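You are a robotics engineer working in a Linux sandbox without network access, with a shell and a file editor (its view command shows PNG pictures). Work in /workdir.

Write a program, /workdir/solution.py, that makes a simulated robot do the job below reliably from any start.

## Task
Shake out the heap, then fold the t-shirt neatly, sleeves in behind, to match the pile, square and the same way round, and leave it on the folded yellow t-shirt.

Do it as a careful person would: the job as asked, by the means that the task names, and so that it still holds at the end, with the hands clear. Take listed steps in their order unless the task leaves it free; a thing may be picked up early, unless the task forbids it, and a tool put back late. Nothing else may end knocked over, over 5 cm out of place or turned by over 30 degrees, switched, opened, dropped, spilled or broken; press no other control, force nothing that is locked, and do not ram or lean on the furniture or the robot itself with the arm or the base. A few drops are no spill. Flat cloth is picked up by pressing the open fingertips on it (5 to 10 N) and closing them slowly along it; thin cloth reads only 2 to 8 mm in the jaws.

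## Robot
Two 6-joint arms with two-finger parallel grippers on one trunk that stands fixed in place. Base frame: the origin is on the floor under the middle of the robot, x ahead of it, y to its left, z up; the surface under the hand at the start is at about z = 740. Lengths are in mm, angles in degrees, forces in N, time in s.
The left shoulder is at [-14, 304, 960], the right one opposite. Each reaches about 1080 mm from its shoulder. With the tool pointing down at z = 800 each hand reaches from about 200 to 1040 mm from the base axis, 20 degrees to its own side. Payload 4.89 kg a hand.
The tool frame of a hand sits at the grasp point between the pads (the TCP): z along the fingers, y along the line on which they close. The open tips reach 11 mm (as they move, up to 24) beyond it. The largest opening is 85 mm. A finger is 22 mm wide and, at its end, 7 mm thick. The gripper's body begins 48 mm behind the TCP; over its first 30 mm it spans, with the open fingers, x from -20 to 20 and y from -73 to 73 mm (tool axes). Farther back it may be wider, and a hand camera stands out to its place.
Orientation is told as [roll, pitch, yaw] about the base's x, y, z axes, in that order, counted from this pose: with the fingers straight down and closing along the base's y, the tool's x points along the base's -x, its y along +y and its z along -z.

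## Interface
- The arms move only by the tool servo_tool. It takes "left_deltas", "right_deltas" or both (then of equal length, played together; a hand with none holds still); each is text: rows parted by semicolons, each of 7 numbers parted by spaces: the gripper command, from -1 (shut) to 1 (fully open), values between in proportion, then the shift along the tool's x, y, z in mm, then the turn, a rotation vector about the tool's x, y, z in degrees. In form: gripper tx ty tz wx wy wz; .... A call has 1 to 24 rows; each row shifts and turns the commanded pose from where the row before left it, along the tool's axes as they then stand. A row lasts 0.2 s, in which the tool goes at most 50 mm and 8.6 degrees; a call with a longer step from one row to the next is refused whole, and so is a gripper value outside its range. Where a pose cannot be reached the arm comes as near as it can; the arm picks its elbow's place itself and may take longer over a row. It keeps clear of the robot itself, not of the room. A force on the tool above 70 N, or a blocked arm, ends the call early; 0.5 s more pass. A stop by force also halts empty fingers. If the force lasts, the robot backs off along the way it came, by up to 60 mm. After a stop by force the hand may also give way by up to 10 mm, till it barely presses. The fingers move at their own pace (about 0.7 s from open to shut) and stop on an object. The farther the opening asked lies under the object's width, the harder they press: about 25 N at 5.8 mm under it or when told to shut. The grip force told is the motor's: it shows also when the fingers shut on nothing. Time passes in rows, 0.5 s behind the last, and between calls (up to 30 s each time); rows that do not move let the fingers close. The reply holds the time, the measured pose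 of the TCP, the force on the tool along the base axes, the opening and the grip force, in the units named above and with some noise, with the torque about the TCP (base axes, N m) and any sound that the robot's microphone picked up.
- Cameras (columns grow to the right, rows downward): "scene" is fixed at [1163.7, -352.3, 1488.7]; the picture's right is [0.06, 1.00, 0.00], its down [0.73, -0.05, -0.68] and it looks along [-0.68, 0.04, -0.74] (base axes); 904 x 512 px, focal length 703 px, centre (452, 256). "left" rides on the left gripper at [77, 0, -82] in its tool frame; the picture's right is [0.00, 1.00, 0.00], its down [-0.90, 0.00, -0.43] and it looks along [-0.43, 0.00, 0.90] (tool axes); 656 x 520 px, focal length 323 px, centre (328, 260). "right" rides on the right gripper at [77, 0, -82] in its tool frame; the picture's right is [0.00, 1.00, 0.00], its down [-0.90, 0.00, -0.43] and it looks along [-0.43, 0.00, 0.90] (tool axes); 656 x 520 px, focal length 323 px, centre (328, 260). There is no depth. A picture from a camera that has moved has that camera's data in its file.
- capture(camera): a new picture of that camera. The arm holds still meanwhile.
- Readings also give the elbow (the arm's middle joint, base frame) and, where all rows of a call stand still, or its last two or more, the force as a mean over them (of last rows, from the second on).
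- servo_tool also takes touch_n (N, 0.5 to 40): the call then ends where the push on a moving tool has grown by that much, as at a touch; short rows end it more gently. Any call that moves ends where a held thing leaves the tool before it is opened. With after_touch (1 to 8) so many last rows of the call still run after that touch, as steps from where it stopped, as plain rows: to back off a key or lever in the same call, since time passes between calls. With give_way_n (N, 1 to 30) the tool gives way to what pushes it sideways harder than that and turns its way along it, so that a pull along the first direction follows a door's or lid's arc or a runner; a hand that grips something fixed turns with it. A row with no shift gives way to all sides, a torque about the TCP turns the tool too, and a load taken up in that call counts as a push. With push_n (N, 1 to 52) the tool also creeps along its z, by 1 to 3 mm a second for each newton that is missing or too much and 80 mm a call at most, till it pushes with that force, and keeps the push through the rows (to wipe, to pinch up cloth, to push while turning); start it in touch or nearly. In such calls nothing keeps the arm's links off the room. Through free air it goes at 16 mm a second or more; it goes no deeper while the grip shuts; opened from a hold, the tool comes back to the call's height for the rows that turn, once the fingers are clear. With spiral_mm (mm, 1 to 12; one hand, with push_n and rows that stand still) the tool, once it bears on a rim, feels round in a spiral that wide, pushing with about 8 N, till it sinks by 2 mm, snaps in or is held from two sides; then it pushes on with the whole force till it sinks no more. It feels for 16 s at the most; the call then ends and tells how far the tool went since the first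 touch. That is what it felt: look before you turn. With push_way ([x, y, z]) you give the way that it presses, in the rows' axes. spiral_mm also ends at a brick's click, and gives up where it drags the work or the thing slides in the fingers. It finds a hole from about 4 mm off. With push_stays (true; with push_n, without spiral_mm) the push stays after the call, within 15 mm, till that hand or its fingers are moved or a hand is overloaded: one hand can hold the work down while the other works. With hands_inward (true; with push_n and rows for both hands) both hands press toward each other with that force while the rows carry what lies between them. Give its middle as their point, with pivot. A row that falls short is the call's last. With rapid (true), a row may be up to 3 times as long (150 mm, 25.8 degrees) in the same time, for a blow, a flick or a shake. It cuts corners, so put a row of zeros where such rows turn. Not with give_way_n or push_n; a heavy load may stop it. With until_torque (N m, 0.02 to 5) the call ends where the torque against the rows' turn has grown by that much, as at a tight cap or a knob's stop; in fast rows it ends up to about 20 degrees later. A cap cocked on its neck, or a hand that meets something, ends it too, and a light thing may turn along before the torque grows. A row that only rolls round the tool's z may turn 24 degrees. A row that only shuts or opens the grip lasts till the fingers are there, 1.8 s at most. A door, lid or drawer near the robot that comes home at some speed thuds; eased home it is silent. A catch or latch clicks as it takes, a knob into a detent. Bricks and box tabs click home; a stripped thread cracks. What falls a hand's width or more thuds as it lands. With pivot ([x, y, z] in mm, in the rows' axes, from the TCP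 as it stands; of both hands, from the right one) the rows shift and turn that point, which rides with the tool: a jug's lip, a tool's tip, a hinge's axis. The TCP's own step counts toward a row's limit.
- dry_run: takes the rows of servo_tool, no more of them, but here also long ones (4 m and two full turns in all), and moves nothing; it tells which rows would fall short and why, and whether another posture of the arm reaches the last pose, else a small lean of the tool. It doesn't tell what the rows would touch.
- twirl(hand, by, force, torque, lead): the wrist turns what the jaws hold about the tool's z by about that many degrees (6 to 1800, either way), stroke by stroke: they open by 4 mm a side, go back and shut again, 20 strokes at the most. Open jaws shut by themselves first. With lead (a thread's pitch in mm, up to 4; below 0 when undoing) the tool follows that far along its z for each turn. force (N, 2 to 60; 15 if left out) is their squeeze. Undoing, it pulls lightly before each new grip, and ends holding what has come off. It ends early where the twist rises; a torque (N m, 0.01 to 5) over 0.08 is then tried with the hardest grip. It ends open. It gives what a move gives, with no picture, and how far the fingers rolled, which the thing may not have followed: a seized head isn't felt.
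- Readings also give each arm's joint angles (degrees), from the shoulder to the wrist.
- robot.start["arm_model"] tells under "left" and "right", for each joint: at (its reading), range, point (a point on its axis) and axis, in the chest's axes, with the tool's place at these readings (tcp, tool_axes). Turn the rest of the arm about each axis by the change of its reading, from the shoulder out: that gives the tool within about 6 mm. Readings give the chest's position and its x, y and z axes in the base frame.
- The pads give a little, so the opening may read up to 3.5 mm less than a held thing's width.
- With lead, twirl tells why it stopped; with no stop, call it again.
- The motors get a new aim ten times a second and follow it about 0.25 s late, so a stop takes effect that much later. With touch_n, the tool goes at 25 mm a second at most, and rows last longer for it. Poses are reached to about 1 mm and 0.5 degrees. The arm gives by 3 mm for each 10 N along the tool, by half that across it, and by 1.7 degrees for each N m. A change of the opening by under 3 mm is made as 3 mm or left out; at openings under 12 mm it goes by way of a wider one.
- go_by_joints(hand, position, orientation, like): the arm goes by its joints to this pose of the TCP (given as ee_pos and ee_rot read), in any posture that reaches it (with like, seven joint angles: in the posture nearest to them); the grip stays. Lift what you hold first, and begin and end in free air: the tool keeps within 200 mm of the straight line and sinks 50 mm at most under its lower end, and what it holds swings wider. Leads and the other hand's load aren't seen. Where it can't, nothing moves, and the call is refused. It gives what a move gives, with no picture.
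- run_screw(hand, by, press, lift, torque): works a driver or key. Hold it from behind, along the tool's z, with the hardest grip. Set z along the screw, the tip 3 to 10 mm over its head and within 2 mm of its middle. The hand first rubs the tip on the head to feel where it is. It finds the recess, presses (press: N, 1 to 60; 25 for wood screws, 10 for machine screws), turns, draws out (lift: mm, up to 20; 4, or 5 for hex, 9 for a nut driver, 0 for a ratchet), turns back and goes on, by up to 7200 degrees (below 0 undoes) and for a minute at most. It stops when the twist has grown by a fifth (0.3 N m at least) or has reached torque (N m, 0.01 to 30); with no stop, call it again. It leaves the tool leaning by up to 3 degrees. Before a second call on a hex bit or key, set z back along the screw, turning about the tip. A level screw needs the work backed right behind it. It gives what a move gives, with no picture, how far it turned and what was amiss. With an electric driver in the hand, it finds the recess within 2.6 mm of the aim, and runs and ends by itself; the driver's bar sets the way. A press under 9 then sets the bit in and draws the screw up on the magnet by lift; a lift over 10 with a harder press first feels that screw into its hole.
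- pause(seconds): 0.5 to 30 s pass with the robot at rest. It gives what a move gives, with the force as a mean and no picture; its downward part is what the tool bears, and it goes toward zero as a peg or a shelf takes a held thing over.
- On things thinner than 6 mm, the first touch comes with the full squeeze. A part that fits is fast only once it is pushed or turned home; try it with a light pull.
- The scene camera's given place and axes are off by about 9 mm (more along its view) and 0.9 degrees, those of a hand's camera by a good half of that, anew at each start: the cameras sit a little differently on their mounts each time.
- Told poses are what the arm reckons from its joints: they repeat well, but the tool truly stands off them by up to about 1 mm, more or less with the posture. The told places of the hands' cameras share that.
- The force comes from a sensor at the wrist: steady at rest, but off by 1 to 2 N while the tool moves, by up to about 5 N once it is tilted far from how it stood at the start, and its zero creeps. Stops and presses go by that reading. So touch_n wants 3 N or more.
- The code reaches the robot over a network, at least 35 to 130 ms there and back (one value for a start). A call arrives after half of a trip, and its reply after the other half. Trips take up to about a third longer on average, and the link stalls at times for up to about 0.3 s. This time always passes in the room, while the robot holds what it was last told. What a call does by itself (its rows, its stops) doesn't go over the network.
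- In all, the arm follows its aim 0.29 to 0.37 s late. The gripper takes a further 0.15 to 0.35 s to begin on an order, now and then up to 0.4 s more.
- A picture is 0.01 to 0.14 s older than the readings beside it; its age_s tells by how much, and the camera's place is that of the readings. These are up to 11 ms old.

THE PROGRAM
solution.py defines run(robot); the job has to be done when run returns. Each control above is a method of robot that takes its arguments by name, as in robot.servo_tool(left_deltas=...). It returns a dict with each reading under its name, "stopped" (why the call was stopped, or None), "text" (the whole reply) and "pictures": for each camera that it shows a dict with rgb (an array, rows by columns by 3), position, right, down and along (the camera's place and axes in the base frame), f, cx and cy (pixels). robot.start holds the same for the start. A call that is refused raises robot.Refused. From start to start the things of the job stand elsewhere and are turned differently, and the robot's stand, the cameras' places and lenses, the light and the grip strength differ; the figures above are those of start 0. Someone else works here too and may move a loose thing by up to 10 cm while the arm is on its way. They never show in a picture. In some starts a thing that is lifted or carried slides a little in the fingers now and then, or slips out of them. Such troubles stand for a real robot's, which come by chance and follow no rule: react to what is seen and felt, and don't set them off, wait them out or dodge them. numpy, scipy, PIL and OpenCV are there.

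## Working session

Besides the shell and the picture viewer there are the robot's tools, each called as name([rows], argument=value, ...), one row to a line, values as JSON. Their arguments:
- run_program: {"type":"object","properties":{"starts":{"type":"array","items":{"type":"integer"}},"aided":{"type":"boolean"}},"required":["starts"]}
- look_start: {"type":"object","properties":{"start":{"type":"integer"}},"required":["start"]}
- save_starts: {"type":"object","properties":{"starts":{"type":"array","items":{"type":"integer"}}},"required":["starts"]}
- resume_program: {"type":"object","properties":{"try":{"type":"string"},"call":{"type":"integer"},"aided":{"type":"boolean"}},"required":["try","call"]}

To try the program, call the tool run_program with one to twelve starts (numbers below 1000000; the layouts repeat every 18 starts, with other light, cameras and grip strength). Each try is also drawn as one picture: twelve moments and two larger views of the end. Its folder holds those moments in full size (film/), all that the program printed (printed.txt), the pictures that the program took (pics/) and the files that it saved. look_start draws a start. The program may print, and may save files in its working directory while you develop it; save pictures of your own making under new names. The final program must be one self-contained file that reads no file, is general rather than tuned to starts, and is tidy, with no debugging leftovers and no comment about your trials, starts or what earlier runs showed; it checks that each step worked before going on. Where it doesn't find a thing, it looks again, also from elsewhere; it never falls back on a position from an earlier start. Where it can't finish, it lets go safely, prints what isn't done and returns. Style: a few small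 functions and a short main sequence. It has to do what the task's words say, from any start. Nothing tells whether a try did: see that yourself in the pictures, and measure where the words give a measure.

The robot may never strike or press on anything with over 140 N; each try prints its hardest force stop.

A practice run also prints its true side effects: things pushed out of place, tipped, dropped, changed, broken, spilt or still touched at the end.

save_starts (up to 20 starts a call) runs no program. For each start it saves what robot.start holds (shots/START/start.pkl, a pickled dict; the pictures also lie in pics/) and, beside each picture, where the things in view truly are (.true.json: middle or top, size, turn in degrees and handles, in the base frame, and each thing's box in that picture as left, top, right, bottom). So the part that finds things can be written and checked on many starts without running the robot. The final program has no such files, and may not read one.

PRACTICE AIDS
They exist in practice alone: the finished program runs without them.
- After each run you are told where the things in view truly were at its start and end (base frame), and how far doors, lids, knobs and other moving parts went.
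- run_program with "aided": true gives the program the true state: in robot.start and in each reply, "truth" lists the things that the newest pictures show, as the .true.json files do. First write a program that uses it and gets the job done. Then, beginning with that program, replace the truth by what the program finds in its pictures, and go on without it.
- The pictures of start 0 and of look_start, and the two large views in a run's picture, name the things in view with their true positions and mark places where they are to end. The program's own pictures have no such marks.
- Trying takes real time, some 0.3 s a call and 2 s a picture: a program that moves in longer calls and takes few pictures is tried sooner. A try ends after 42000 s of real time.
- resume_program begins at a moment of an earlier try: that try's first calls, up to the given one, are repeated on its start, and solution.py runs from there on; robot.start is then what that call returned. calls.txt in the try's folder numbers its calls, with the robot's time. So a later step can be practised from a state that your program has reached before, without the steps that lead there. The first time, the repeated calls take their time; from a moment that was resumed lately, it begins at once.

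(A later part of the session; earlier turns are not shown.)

View /workdir/dev/m0.png

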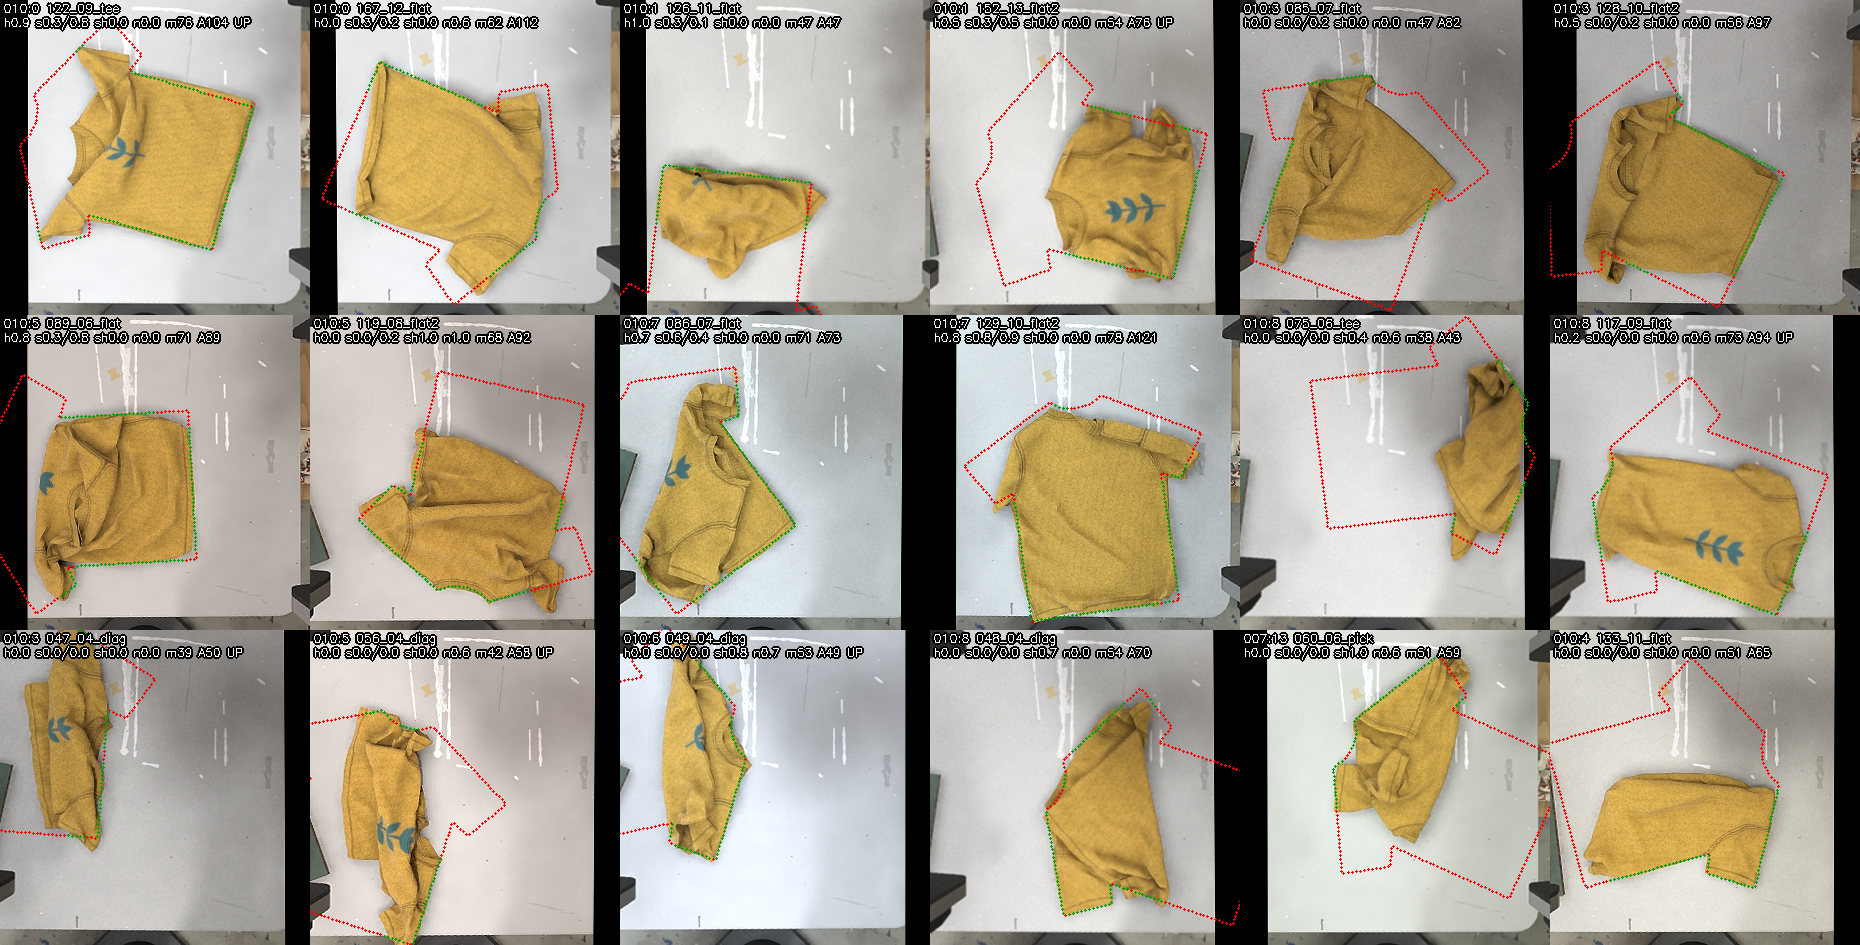

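```bash
cd /workdir; ls; ls dev; cat dev/core.py
```

```text
dev
pics
runs
shots
solution.py
start0
b.sh
big.py
coll.npy
coll.py
core.py
crop.py
dbg.py
e1.py
e2.py
e3.py
fake.py
fit.py
guard.py
keys.py
keys_out.py
kin.py
lib0.py
m.py
m0.png
m1.png
m2.png
mk.py
mont.py
p1.py
p2.py
shirt.py
t1.py
t2.py
t3.py
t4.py
t5.py
t6.py
top.png
top.py
v.png
v2.png
x0.py
x1.py
import cv2
import numpy as np
from scipy import ndimage
from scipy.optimize import least_squares
from scipy.spatial.transform import Rotation

HANDS = ("left", "right")
DOWN = np.diag([-1.0, 1.0, -1.0])
UP = np.array([0.0, 0.0, 1.0])
OPEN, SHUT = 85.0, 0.0


class Trouble(Exception):
    """A step did not work."""


def unit(v):
    v = np.asarray(v, float)
    return v / max(np.linalg.norm(v), 1e-9)


def heading(v):
    return float(np.degrees(np.arctan2(v[1], v[0])))


def way(angle):
    return np.array([np.cos(np.radians(angle)), np.sin(np.radians(angle))])


def wrap(angle, period=360.0):
    return (angle + period / 2) % period - period / 2


def at(xy, z):
    return np.array([xy[0], xy[1], z], float)


def turn_z(angle):
    return Rotation.from_euler("z", angle, degrees=True).as_matrix()


def tool(yaw, tilt=0.0, toward=None):
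    """Fingers down and turned by yaw, then their tips swung by tilt toward a heading."""
    c, s = way(yaw if toward is None else toward)
    swing = Rotation.from_rotvec(tilt * np.array([s, -c, 0.0]), degrees=True).as_matrix()
    return swing @ turn_z(yaw) @ DOWN


def tip_reach(opening):
    """How far the fingertips stand beyond the TCP at this opening."""
    return 57.15 * np.sqrt(1 - ((opening / 2 - 5.1) / 57.15) ** 2) - 32.6


class View:
    """A picture with its camera's pose."""

    def __init__(self, rgb, origin, axes, f, centre):
        self.rgb, self.origin, self.axes, self.f, self.centre = rgb, origin, axes, f, centre

    def project(self, points):
        local = (np.asarray(points, float) - self.origin) @ self.axes
        return self.centre + self.f * local[..., :2] / np.maximum(local[..., 2:], 1.0)

    def rays(self, pixels):
        flat = (np.asarray(pixels, float) - self.centre) / self.f
        return np.concatenate([flat, np.ones_like(flat[..., :1])], -1) @ self.axes.T

    def on_level(self, pixels, z):
        rays = self.rays(pixels)
        return (self.origin + rays * (z - self.origin[2]) / np.minimum(rays[..., 2:], -1e-3))[..., :2]


class Arms:
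    """The robot, seen in the table's frame: x from its near edge inward, y to the left, z up from its top."""

    def __init__(self, robot):
        self.robot, self.state = robot, dict(robot.start)
        self.origin, self.axes = np.zeros(3), np.eye(3)
        self.opening = {h: (self.width(h) if self.width(h) > 15 else SHUT) for h in HANDS}
        self.mount = {h: np.zeros(6) for h in HANDS}

    def local(self, point):
        return (np.asarray(point, float) - self.origin) @ self.axes

    def pos(self, hand):
        return self.local(self.state[hand + "_ee_pos"])

    def rot(self, hand):
        return self.axes.T @ Rotation.from_euler("xyz", self.state[hand + "_ee_rot"], degrees=True).as_matrix() @ DOWN

    def force(self, hand):
        return np.asarray(self.state[hand + "_contact_force"], float) @ self.axes

    def width(self, hand):
        return float(self.state[hand + "_grip_width"])

    def base(self, hand):
        return self.local(np.add(self.robot.start["chest position"], ARM_BASE[hand]))

    def look(self, camera):
        reply = self.robot.capture(camera=camera)
        self.state.update(reply)
        return self.view(reply["pictures"][camera], camera)

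    def view(self, picture, camera):
        axes = self.axes.T @ np.array([picture["right"], picture["down"], picture["along"]], float).T
        error = self.mount.get(camera, np.zeros(6))
        return View(picture["rgb"], self.local(picture["position"]) + axes @ error[:3],
                    axes @ Rotation.from_rotvec(error[3:], degrees=True).as_matrix(),
                    picture["f"], np.array([picture["cx"], picture["cy"]]) - 0.5)

    def rows(self, stops, step):
        """The rows of straight legs. A stop maps a hand to (position, rotation, opening); None keeps what was."""
        hands = [h for h in HANDS if any(h in stop for stop in stops)]
        now = {h: (self.pos(h), self.rot(h), self.opening[h]) for h in hands}
        rows = {h: [] for h in hands}
        for stop in stops:
            goal = {h: [old if new is None else new for new, old in zip((*stop.get(h, ()), None, None, None), now[h])]
                    for h in hands}
            shift = {h: goal[h][0] - now[h][0] for h in hands}
            spin = {h: Rotation.from_matrix(now[h][1].T @ goal[h][1]).as_rotvec(degrees=True) for h in hands}
            pace = stop.get("step", step)
            need = max(max(np.linalg.norm(shift[h]) / pace, np.linalg.norm(spin[h]) / max(8.0, pace / 6.0)) for h in hands)
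            count = max(stop.get("rows", 1), int(np.ceil(need)))
            for h in hands:
                for k in range(count):
                    axes = now[h][1] @ Rotation.from_rotvec(spin[h] * k / count, degrees=True).as_matrix()
                    rows[h].append((np.clip(goal[h][2] / 42.5 - 1, -1, 1), *(shift[h] @ axes / count), *(spin[h] / count)))
            now = goal
        return {h: np.array(rows[h]) for h in hands}

    def go(self, *stops, step=45.0, **options):
        """Play the legs; tells why the robot stopped early, if it did."""
        rows = self.rows(stops, step)
        if any(np.linalg.norm(r[:, 1:4], axis=1).max() > 49.9 or np.linalg.norm(r[:, 4:], axis=1).max() > 8.5
               for r in rows.values()):
            options["rapid"] = True
        for first in range(0, max(map(len, rows.values())), 24):
            part = {h: r[first:first + 24] for h, r in rows.items()}
            self.state.update(self.robot.servo_tool(**{h + "_deltas": as_text(r) for h, r in part.items()}, **options))
            self.opening.update({h: (r[-1, 0] + 1) * 42.5 for h, r in part.items()})
            if self.state["stopped"]:
                return self.state["stopped"]
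        return None

    def can(self, *stops):
        """Would the arms get through these legs?"""
        rows = self.rows([{h: stop[h] for h in HANDS if h in stop} for stop in stops], 140.0)
        return "fall short" not in self.robot.dry_run(**{h + "_deltas": as_text(r[:24]) for h, r in rows.items()})["text"]

    def move(self, hand, position=None, rotation=None, opening=None, **options):
        return self.go({hand: (position, rotation, opening)}, **options)

    def reaches(self, hand, point, rotation):
        """Is this pose within the arm's length?"""
        wrist = point - WRIST_DROP * rotation[:, 2] - self.base(hand)
        radius = max(np.linalg.norm(wrist[:2]), WRIST_SIDE + 1)
        ahead = way(heading(wrist) + WRIST_HAND[hand] * np.degrees(np.arcsin(WRIST_SIDE / radius)))
        link = WRIST_OUT * unit([-rotation[2, 2], rotation[:2, 2] @ ahead])
        return np.hypot(wrist[:2] @ ahead - link[0], wrist[2] - link[1]) <= ARM_SPAN

    def toward(self, hand, point):
        """The heading in which the fingers lean; the left wrist keeps away from the right shoulder."""
        outward = heading(np.asarray(point)[:2] - self.base(hand)[:2])
        return outward - (np.interp(point[1], (-190, -20), (28, 0)) if hand == "left" else 0)

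    def lean(self, hand, point, yaw=None):
        """The least tilt of the fingers with which the arm reaches this point."""
        toward = self.toward(hand, point)
        least = np.interp(point[1], (-150, 0), (42, 20)) if hand == "left" else 0.0
        return next((tilt for tilt in np.arange(least, 80.0, 2.0)
                     if self.reaches(hand, point, tool(toward if yaw is None else yaw, tilt, toward))), 80.0)

    def pose(self, hand, point, yaw=None):
        toward = self.toward(hand, point)
        return point, tool(toward if yaw is None else yaw, self.lean(hand, point, yaw), toward)


def as_text(rows):
    return "; ".join(" ".join("%.3f" % x for x in row) for row in rows)


ARM_BASE = {"left": (60.0, 420.0, 0.0), "right": (60.0, -420.0, 0.0)}
ARM_SPAN, WRIST_SIDE, WRIST_OUT, WRIST_DROP = 798.0, 127.0, 100.0, 242.0
WRIST_HAND = {"left": 1, "right": -1}


# ---------------------------------------------------------------- seeing
CELL = 2.0
MAP_CORNER = np.array([-80.0, -380.0])
MAP_POINTS = MAP_CORNER + CELL * np.stack(np.meshgrid(np.arange(410), np.arange(540), indexing="ij"), -1)


def to_cells(points):
    return (np.asarray(points, float) - MAP_CORNER) / CELL


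def from_cells(cells):
    return np.asarray(cells, float) * CELL + MAP_CORNER


def colours(view):
    """Per pixel: is it yellow cloth, is it the teal print, is it dark."""
    r, g, b = np.moveaxis(cv2.GaussianBlur(view.rgb.astype(np.float32), (0, 0), 0.7), -1, 0) + 1
    yellow = (b < 0.66 * g) & (g > 0.62 * r) & (g < 0.97 * r) & (r > 30)
    teal = (r < 0.80 * g) & (b > 0.70 * g) & (g > 45)
    dark = (np.maximum(r, g) < 75) & ~yellow & ~teal
    return yellow, teal, dark


def flatten(view, image, z=4.0):
    """An image of this view as it lies on the map, at height z."""
    pixels = view.project(np.dstack([MAP_POINTS, np.full(MAP_POINTS.shape[:2], z)])).astype(np.float32)
    return cv2.remap(image, pixels[..., 0], pixels[..., 1], cv2.INTER_LINEAR)


def fill(polygon):
    mask = np.zeros(MAP_POINTS.shape[:2], np.uint8)
    cv2.fillPoly(mask, [np.round(to_cells(polygon)[:, ::-1]).astype(np.int32)], 1)
    return mask > 0


def blobs(mask, least_area):
    """The connected parts of a map mask, largest first."""
    labels, count = ndimage.label(mask)
    sizes = np.bincount(labels.ravel())[1:] * CELL ** 2
    return [labels == k + 1 for k in np.argsort(-sizes) if sizes[k] >= least_area]


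def cloth_map(view, z=4.0):
    """Map masks of the yellow cloth (with its print) and of the print alone."""
    yellow, teal, _ = (flatten(view, m.astype(np.float32), z) > 0.5 for m in colours(view))
    cloth = ndimage.binary_opening(ndimage.binary_closing(yellow, iterations=2), iterations=2)
    cloth = ndimage.binary_fill_holes(cloth)
    return cloth, cloth & teal


def outline(mask):
    contour = max(cv2.findContours(mask.astype(np.uint8), cv2.RETR_EXTERNAL, cv2.CHAIN_APPROX_NONE)[0], key=len)
    return from_cells(contour[:, 0, ::-1])
```

```bash
cd /workdir; cat dev/shirt.py dev/p2.py dev/dbg.py dev/guard.py dev/b.sh
```

```text
# ---------------------------------------------------------------- the shirt's cut
# Half of its outline when flat: u across from the middle, v up from the hem; each edge has a name.
CUT = [((0, 0), "hem"), ((149, 0), "side"), ((149, 258), "sleeve"), ((187, 243), "sleeve"), ((240, 326), "arm"),
       ((126, 388), "shoulder"), ((52, 428), "neck"), ((30, 414), "neck"), ((0, 409), None)]
BODY, ARMPIT, LENGTH = 149.0, 258.0, 428.0


def cut_samples(spacing=8.0):
    """Points along the flat outline, with their outward normals and the names of their edges."""
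    points, normals, names = [], [], []
    for (start, name), (end, _) in zip(CUT, CUT[1:]):
        edge = np.subtract(end, start)
        count = int(round(np.linalg.norm(edge) / spacing))
        for side in (-1, 1):
            points += [(start + edge * (k + 0.5) / count) * (side, 1) for k in range(count)]
            normals += [unit([edge[1] * side, -edge[0]])] * count
            names += [name] * count
    return np.array(points), np.array(normals), np.array(names)


CUT_POINTS, CUT_NORMALS, CUT_NAMES = cut_samples()
CUT_WEIGHTS = np.select([CUT_NAMES == "sleeve", CUT_NAMES == "arm", np.isin(CUT_NAMES, ("neck", "shoulder"))], [0.4, 0.6, 1.5], 1.0)
CUT_POLYGON = np.array([p for p, _ in CUT] + [(-u, v) for (u, v), _ in CUT[-2:0:-1]], float)
CUT_MIDDLE = np.array([0.0, 220.0])


class Shirt:
    """The cloth on the map, with the flat cut laid over it where its edges agree best."""

    def __init__(self, mask, printed):
        self.mask, self.edge = mask, outline(mask)
        self.front_up = (printed & mask).sum() * CELL ** 2 > 250
        depth = CELL * (ndimage.distance_transform_edt(~mask) - ndimage.distance_transform_edt(mask))
        self.depth = cv2.GaussianBlur(depth, (0, 0), 1.5)
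        self.slope = np.gradient(self.depth, CELL)
        self.pose = max((self.refine(pose) for pose in self.guesses()), key=self.merit)

    def guesses(self, coarse=3, reach=55):
        size = CELL * coarse
        cells = cv2.blur(self.mask.astype(np.float32), (coarse, coarse))[::coarse, ::coarse]
        kernel = np.zeros((2 * reach + 1,) * 2, np.float32)
        for sign in (-1, 1):
            spots = np.round((CUT_POINTS - CUT_MIDDLE + sign * 7 * CUT_NORMALS) / size).astype(int) + reach
            np.add.at(kernel, tuple(spots.T), -sign * CUT_WEIGHTS)
        inside = np.round((CUT_POLYGON - CUT_MIDDLE) / size + reach).astype(np.int32)[:, ::-1]
        kernel = cv2.GaussianBlur(kernel, (0, 0), 0.9) + cv2.fillPoly(np.zeros_like(kernel), [inside], 0.025)
        found = []
        for angle in range(0, 360, 5):
            turned = cv2.warpAffine(kernel, cv2.getRotationMatrix2D((reach, reach), angle, 1.0), kernel.shape)
            _, score, _, (col, row) = cv2.minMaxLoc(cv2.filter2D(cells, -1, turned, borderType=cv2.BORDER_CONSTANT))
            found.append((score, (*from_cells([row * coarse, col * coarse]), angle)))
        peaks = [f for k, f in enumerate(found) if f[0] >= max(found[k - 1][0], found[(k + 1) % len(found)][0])]
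        return [np.array(pose, float) for _, pose in sorted(peaks, reverse=True)[:5]]

    def place(self, points, pose=None):
        """From the cut's coordinates to the map."""
        pose = self.pose if pose is None else pose
        return (np.asarray(points, float) - CUT_MIDDLE) @ turn_z(pose[2])[:2, :2].T + pose[:2]

    def own(self, points):
        """From the map to the cut's coordinates."""
        return (np.asarray(points, float) - self.pose[:2]) @ turn_z(self.pose[2])[:2, :2] + CUT_MIDDLE

    def misfit(self, pose):
        """Per sample of the cut: how far it lies outside the cloth's edge, and whether that edge runs its way."""
        cells = to_cells(self.place(CUT_POINTS, pose)).T
        gap, sx, sy = (ndimage.map_coordinates(field, cells, order=1, mode="nearest") for field in (self.depth, *self.slope))
        normals = CUT_NORMALS @ turn_z(pose[2])[:2, :2].T
        return gap, sx * normals[:, 0] + sy * normals[:, 1] > 0.7 * np.hypot(sx, sy)

    def refine(self, pose):
        gap, parallel = self.misfit(pose)
        weights = CUT_WEIGHTS * (parallel & (abs(gap) < 25))
        return least_squares(lambda p: np.r_[weights * self.misfit(p)[0], 0.05 * (p - pose)], pose,
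                             loss="cauchy", f_scale=5.0, max_nfev=12).x

    def merit(self, pose):
        gap, parallel = self.misfit(pose)
        stray = (self.mask & ~fill(self.place(CUT_POLYGON, pose))).sum() * CELL ** 2
        return (CUT_WEIGHTS * parallel * np.exp(-(gap / 9) ** 2)).sum() - stray / 1000

    def shows(self, name, within=11.0, below=LENGTH):
        """The share of this edge of the cut that is an edge of the cloth, on the worse side."""
        gap, parallel = self.misfit(self.pose)
        chosen = (CUT_NAMES == name) & (CUT_POINTS[:, 1] <= below)
        return min((parallel & (abs(gap) < within))[chosen & (CUT_POINTS[:, 0] * side > 0)].mean() for side in (-1, 1))


FAST = 100.0
PARK = (np.array([-130.0, 200.0, 260.0]), tool(-10, 25), OPEN)
CLOSE = [30.0, 15.0, 0.0, 0.0]


def yaw_of(a, hand):
    return heading(a.rot(hand)[:, 1]) - 90 if heading(a.rot(hand)[:, 1]) > -90 else heading(a.rot(hand)[:, 1]) + 270


def overview(a, centre=(320.0, -50.0), height=480.0):
    yaw = 90.0 if yaw_of(a, "right") > 0 else -90.0
    spot = at(np.asarray(centre) + 62 * way(yaw), height)
    rise = {h: (a.pos(h) + UP * max(0, 110 - a.pos(h)[2]),) for h in HANDS}
    a.go({**rise, "step": 50}, {"right": (spot, tool(yaw, -11), OPEN), "left": PARK}, step=FAST)
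    return a.look("right")


def find_shirt(a, view):
    cloth, _ = cloth_map(view)
    parts = blobs(cloth & ~a.pile & (MAP_POINTS[..., 0] > -60) & (MAP_POINTS[..., 0] < 700) & (MAP_POINTS[..., 1] > -370), 3000)
    return parts[0] if parts else None


def inward_at(mask, tip):
    points = MAP_POINTS[mask]
    return unit(points[np.linalg.norm(points - tip, axis=1) < 35].mean(0) - tip)


def corner_of(mask, score):
    edge = outline(mask)
    tip = edge[np.argmax(score(edge))]
    return tip, inward_at(mask, tip)


def grip(a, hand, xy, along):
    """The tool's rotation for a pinch whose ridge runs along this heading, as far as the arm allows."""
    point = at(xy, 20)
    if hand == "right":
        options = [y for y in wrap(along, 180) + np.array([-180, 0, 180]) if -125 <= y <= 115]
        yaw = min(options, key=lambda y: abs(y + 15))
        return a.pose(hand, point, yaw)[1]
    toward = a.toward(hand, point)
    yaw = toward + np.clip(wrap(along - toward, 180), -20, 15 if xy[1] > -60 else 0)
    return tool(yaw, next((t for t in np.arange(a.lean(hand, point), 62, 2) if a.reaches(hand, point, tool(yaw, t))), 62))


def left_takes(a, xy):
    return xy[0] > 5 and xy[1] > -195 and xy[0] > np.interp(xy[1], (-195, -80), (30, 5)) and a.lean("left", at(xy, 20)) <= 54


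def pinch(a, picks, opening=45.0, others={}):
    def pose(hand, lift):
        xy, rotation = picks[hand]
        low = 11 * abs(rotation[2, 0]) + opening / 2 * abs(rotation[2, 1])
        return at(xy, low + lift) - rotation[:, 2] * tip_reach(opening)
    a.go({**{h: (pose(h, 70), picks[h][1], opening) for h in picks}, "step": FAST, **others}, {**{h: (pose(h, 13),) for h in picks}, "step": 30})
    for h in picks:
        a.move(h, pose(h, -8), step=5, touch_n=5)
    say(a, 'touch')
    a.go(*[{h: (None, None, w) for h in picks} for w in CLOSE])
    say(a, 'pinched')


def hang_and_trail(a, foot, toward, length=500.0):
    here = a.pos("right")
    top = at(foot, length + 30)
    a.go({"right": (here + UP * 40,), "step": 25}, {"right": (at(here[:2] * 0.7 + top[:2] * 0.3, 380), tool((toward + yaw_of(a, "right")) / 2)), "step": 70}, {"right": (top + UP * 40, tool(toward)), "step": 70},
         {"right": (top - UP * 20,), "step": 140}, {"right": (top + UP * 100,), "step": 140}, {"right": (top - UP * 20,), "step": 140}, {"right": (top + UP * 100,), "step": 140}, {"right": (top,), "step": 50})
    spot = at(foot + way(toward) * 10, 170)
    a.go({"right": (at(foot + way(toward) * 170, length - 210),)},
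         {"right": (at(foot + way(toward) * 375, 90),), "left": a.pose("left", spot)})


def pair(a, xy, z, line, span):
    far = at(xy + way(line) * span, z)
    toward = a.toward("left", xy)
    return {"left": a.pose("left", at(xy, z), (toward + line + a.twist["left"]) / 2), "right": a.pose("right", far, np.clip(line + a.twist["right"], -125, 115))}


def lay(a, start, end, line, depth, most, swing=0.0, name=''):
    gap = a.pos("right") - a.pos("left"); span = np.linalg.norm(gap)
    a.twist = {h: np.clip(wrap(yaw_of(a, h) - heading(gap)), -90, 90) for h in HANDS}; a.twist["left"] = np.clip(a.twist["left"], -30, 30)
    first = start + unit(end - start) * swing
    slack = min(span, most - 70)
    if a.go({**{h: (a.pos(h) + UP * 40,) for h in HANDS}, "step": 25}, {**pair(a, (a.pos("left")[:2] + first) / 2, depth / 2 + 60, (heading(gap) + line) / 2, slack), "step": 60}, {**pair(a, first, depth + 30, line, slack), "step": 60}):
        say(a, 'LIFT FAILED')
    a.go(pair(a, first, depth + 30, line, most), step=8, touch_n=3.5)
    span = np.linalg.norm(a.pos("right") - a.pos("left")) - 5
    a.look("scene"); say(a, 'taut %.0f' % span, True)
    shake = [{**pair(a, first, depth + dz, line, span - 10), "step": 140} for dz in (90, -10, 90)]
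    a.go(*shake, {**pair(a, first, depth + 25, line, span), "step": 40})
    if swing:
        legs = [{**pair(a, start, depth + 20, line, span), "step": 140, "rows": 3}]
    else:
        legs = []
    legs += [{**pair(a, (start + end) / 2, depth * 0.47, line, span), "step": 140, "rows": 3 if swing else 5}, {**pair(a, end, 38, line, span), "step": 140, "rows": 4 if swing else 5}]
    a.can(*legs); a.go(*legs)
    say(a, 'laid')
    a.go({h: (None, None, 55) for h in HANDS})
    a.go({h: (a.pos(h) - 25 * a.rot(h)[:, 2] + UP * 60,) for h in HANDS})
    view = overview(a); keep(a, view, name); say(a, name, True)
    return view


def true_pair(a, shirt, kind):
    t = true_state(a); edge = outline(shirt); own = a.local(t['own_corners'])[:, :2]
    near = lambda p: np.argmin(np.linalg.norm(edge - p, axis=1))
    if kind == 'shoulders':
        neck = a.local(t['neck'])[:2]; k = near(neck); ring = np.roll(edge, -k, 0); far = np.linalg.norm(ring - neck, axis=1) > 112
        tips = [ring[np.argmax(far)], ring[::-1][np.argmax(far[::-1])]]
    else:
        tips = [edge[near(p)] for p in (own[:2] if kind == 'hem' else own[2:])]
    return sorted(tips, key=lambda p: np.linalg.norm(p - [-842, 200]))


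def take_pair(a, view, kind, across=False):
    for attempt in range(3):
        shirt = find_shirt(a, view); tips = true_pair(a, shirt, kind); ins = [inward_at(shirt, p) for p in tips]
        spots = [p + (24 if across else 14) * n for p, n in zip(tips, ins)]
        keep(a, view, kind, tips + spots)
        if left_takes(a, spots[0]):
            picks = {h: (s, grip(a, h, s, heading(n) + (90 if across else 0))) for h, s, n in zip(HANDS, spots, ins)}
            if a.can({h: (at(s, 25), r) for h, (s, r) in picks.items()}):
                pinch(a, picks); return True
        goal = np.array([np.interp(np.clip(spots[0][1], -100, 130), (-100, 130), (80, 130)), np.clip(spots[0][1], -100, 130)])
        pinch(a, {"right": (spots[0], grip(a, "right", spots[0], heading(ins[0])))})
        a.go({"right": (a.pos("right") + UP * 12,), "step": 12}, {"right": (at(goal, 38),), "step": 30}); a.move("right", None, None, 55)
        view = overview(a); say(a, 'dragged', True)


def run(robot):
    global CLOSE
    a = Arms(Spy(robot)); fixed_frame(a); L = lane(robot); log('lane', L)
    CLOSE = [[22.0, 0.0], [0.0], [30.0, 15.0, 0.0]][L % 3]
    view = overview(a, (270, 120), 520); keep(a, view, 'survey')
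    parts = blobs(cloth_map(view)[0], 8000)
    pile = max(parts[:2], key=lambda m: MAP_POINTS[m][:, 1].mean())
    a.pile = ndimage.binary_dilation(pile, iterations=12) | (MAP_POINTS[..., 1] > 300)
    view = overview(a, (200, 0), 330)
    shirt = find_shirt(a, view)
    anchor = MAP_POINTS[shirt].mean(0)
    foot, toward = np.array([60.0, 95.0]), -25.0
    for attempt in range(4):
        tip, inward = corner_of(shirt, lambda e: np.linalg.norm(e - anchor, axis=1))
        spot = tip + 12 * inward
        keep(a, view, 'pick', [tip, spot]); say(a, 'pick', True)
        pinch(a, {"right": (spot, grip(a, "right", spot, heading(inward)))})
        hang_and_trail(a, foot, toward)
        view = a.look("left"); say(a, 'trailed', True)
        tail = find_shirt(a, view); anchor = a.pos("right")[:2]
        if tail is not None:
            tip, inward = corner_of(tail, lambda e: np.linalg.norm(e - anchor, axis=1))
            spot = tip + 12 * inward
            keep(a, view, 'tail', [tip, spot])
            long = np.linalg.norm(tip - anchor)
            log('tail', tip, 'long', long, 'tilt', a.lean("left", at(spot, 20)), 'inward', heading(inward))
            if (attempt or long > 345) and left_takes(a, spot):
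                pinch(a, {"left": (spot, grip(a, "left", spot, heading(inward)))})
                break
        a.go({"right": (at(anchor + way(toward) * 50, 40),), "left": PARK, "step": 70}, {"right": (None, None, 60), "rows": 1})
        view = overview(a)
        shirt = find_shirt(a, view)
    else:
        return
    view = lay(a, np.array([30.0, 160.0]), np.array([50.0, -165.0]), 5, 300, 550, name='diag')
    up, down = (np.array([55.0, -170.0]), np.array([135.0, 165.0])), (np.array([135.0, 200.0]), np.array([50.0, -185.0]))
    if L % 2 == 0:
        if not take_pair(a, view, 'sleeves'): return
        view = lay(a, *up, -12, 370, 500, swing=100, name='tee')
        if not take_pair(a, view, 'hem'): return
        view = lay(a, *up, -12, 420, 340, swing=160, name='flat')
    else:
        if not take_pair(a, view, 'shoulders', L % 4 == 3): return
        view = lay(a, *up, -12, 410, 270, swing=160, name='flat')
        if not take_pair(a, view, 'shoulders', L % 4 == 3): return
        view = lay(a, *(down if L % 3 else up), -12, 410, 270, swing=160, name='flat2')
    view = overview(a, (260, -50), 380); keep(a, view, 'close')


# ---- development only
import pickle, time
LOG = open('log.txt', 'w', buffering=1)
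def log(*x): print(*x, file=LOG)
np.set_printoptions(precision=1, suppress=True)
T0 = time.time()
COUNT = [0]
def true_state(a):
    for t in a.state.get('truth', []):
        if 'printed' in t['name']:
            return t
def say(a, tag, truth=False):
    log('%-14s #%d t=%.1f wall=%.0f' % (tag, getattr(a.robot, 'n', 0), a.state['clock'], time.time() - T0), *['| %s %s F%s w%.1f' % (h[0], np.round(a.pos(h)), a.force(h), a.width(h)) for h in HANDS])
    t = true_state(a)
    if truth and t:
        log('      TRUE hem', np.round(a.local(t['own_corners'][:2])).tolist(), 'slv', np.round(a.local(t['own_corners'][2:])).tolist(), 'neck', np.round(a.local(t['neck'])).tolist(), 'open', t['lies_open'], 'top', round(t['top_z'] - a.origin[2]), {k: v for k, v in t.items() if k not in ('name','box','centre','corners','own_corners','neck','lies_open','top_z')} or '')
def keep(a, view, name, marks=(), z=4.0, lines=()):
    COUNT[0] += 1; name = 'k%03d_%02d_%s' % (a.state['clock'], COUNT[0], name); t = true_state(a)
    pickle.dump({'view': (view.rgb, view.origin, view.axes, view.f, view.centre), 'frame': (a.origin, a.axes), 'truth': a.state.get('truth'), 'pos': {h: a.pos(h) for h in HANDS}, 'rot': {h: a.rot(h) for h in HANDS}, 'clock': a.state['clock']}, open(name + '.pkl', 'wb'))
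    im = flatten(view, view.rgb, z).copy()
    for l in lines: cv2.polylines(im, [np.round(to_cells(l)[:, ::-1]).astype(np.int32)], False, (0, 0, 255), 1)
    for m in marks: cv2.circle(im, tuple(int(x) for x in to_cells(m[:2])[::-1]), 4, (255, 0, 0), 1)
    if t:
        for p, c in zip([*t['own_corners'], t['neck']], [(0, 160, 0)] * 2 + [(255, 0, 255)] * 2 + [(0, 0, 0)]):
            cv2.drawMarker(im, tuple(int(x) for x in to_cells(a.local(p)[:2])[::-1]), c, cv2.MARKER_CROSS, 7)
    cv2.imwrite(name + '.png', im[::-1, ::-1, ::-1])
def fixed_frame(a):
    a.axes = turn_z(-45.0); a.origin = a.axes @ np.array([587.0, 0, 741.0])
def lane(robot):
    p = robot.start['pictures']['scene']['position']
    return min(KEYS.items(), key=lambda k: abs(k[0][0] - p[0]) + abs(k[0][1] - p[1]))[1]
class Spy:
    def __init__(s, robot): s.r = robot; s.start = robot.start; s.Refused = robot.Refused; s.n = 0; s.t = 0
    def __getattr__(s, name):
        def call(**kw):
            s.n += 1; r = getattr(s.r, name)(**kw)
            if name == 'dry_run':
                if 'fall short' in r['text']: log('   #%d DRY' % s.n, r['text'][:300])
                return r
            extra = [l for l in r.get('text', '').split('\n') if not l.startswith(('clock', 'left_', 'right_', 'left joints', 'right joints', 'chest', 'picture')) and l.strip()]
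            rows = max([len(v.split(';')) for k, v in kw.items() if k.endswith('deltas')] + [0])
            if name != 'capture' and (r.get('stopped') or extra or r['clock'] - s.t > rows * 0.2 + 2.5):
                log('   #%d' % s.n, name, 'rows', rows, 'took %.1f' % (r['clock'] - s.t), 'STOP' if r.get('stopped') else '', str(r.get('stopped') or '')[:200], ' / '.join(extra)[:300])
            s.t = r.get('clock', s.t); return r
        return call


_run = run
def run(robot):
    import traceback
    try:
        _run(robot)
    except Exception as e:
        log(traceback.format_exc()); print('EXC', repr(e)[:150])
#!/bin/bash
cd /workdir; cat "${@}" > solution.py; python3 -c "import ast;ast.parse(open('solution.py').read())"; date
```

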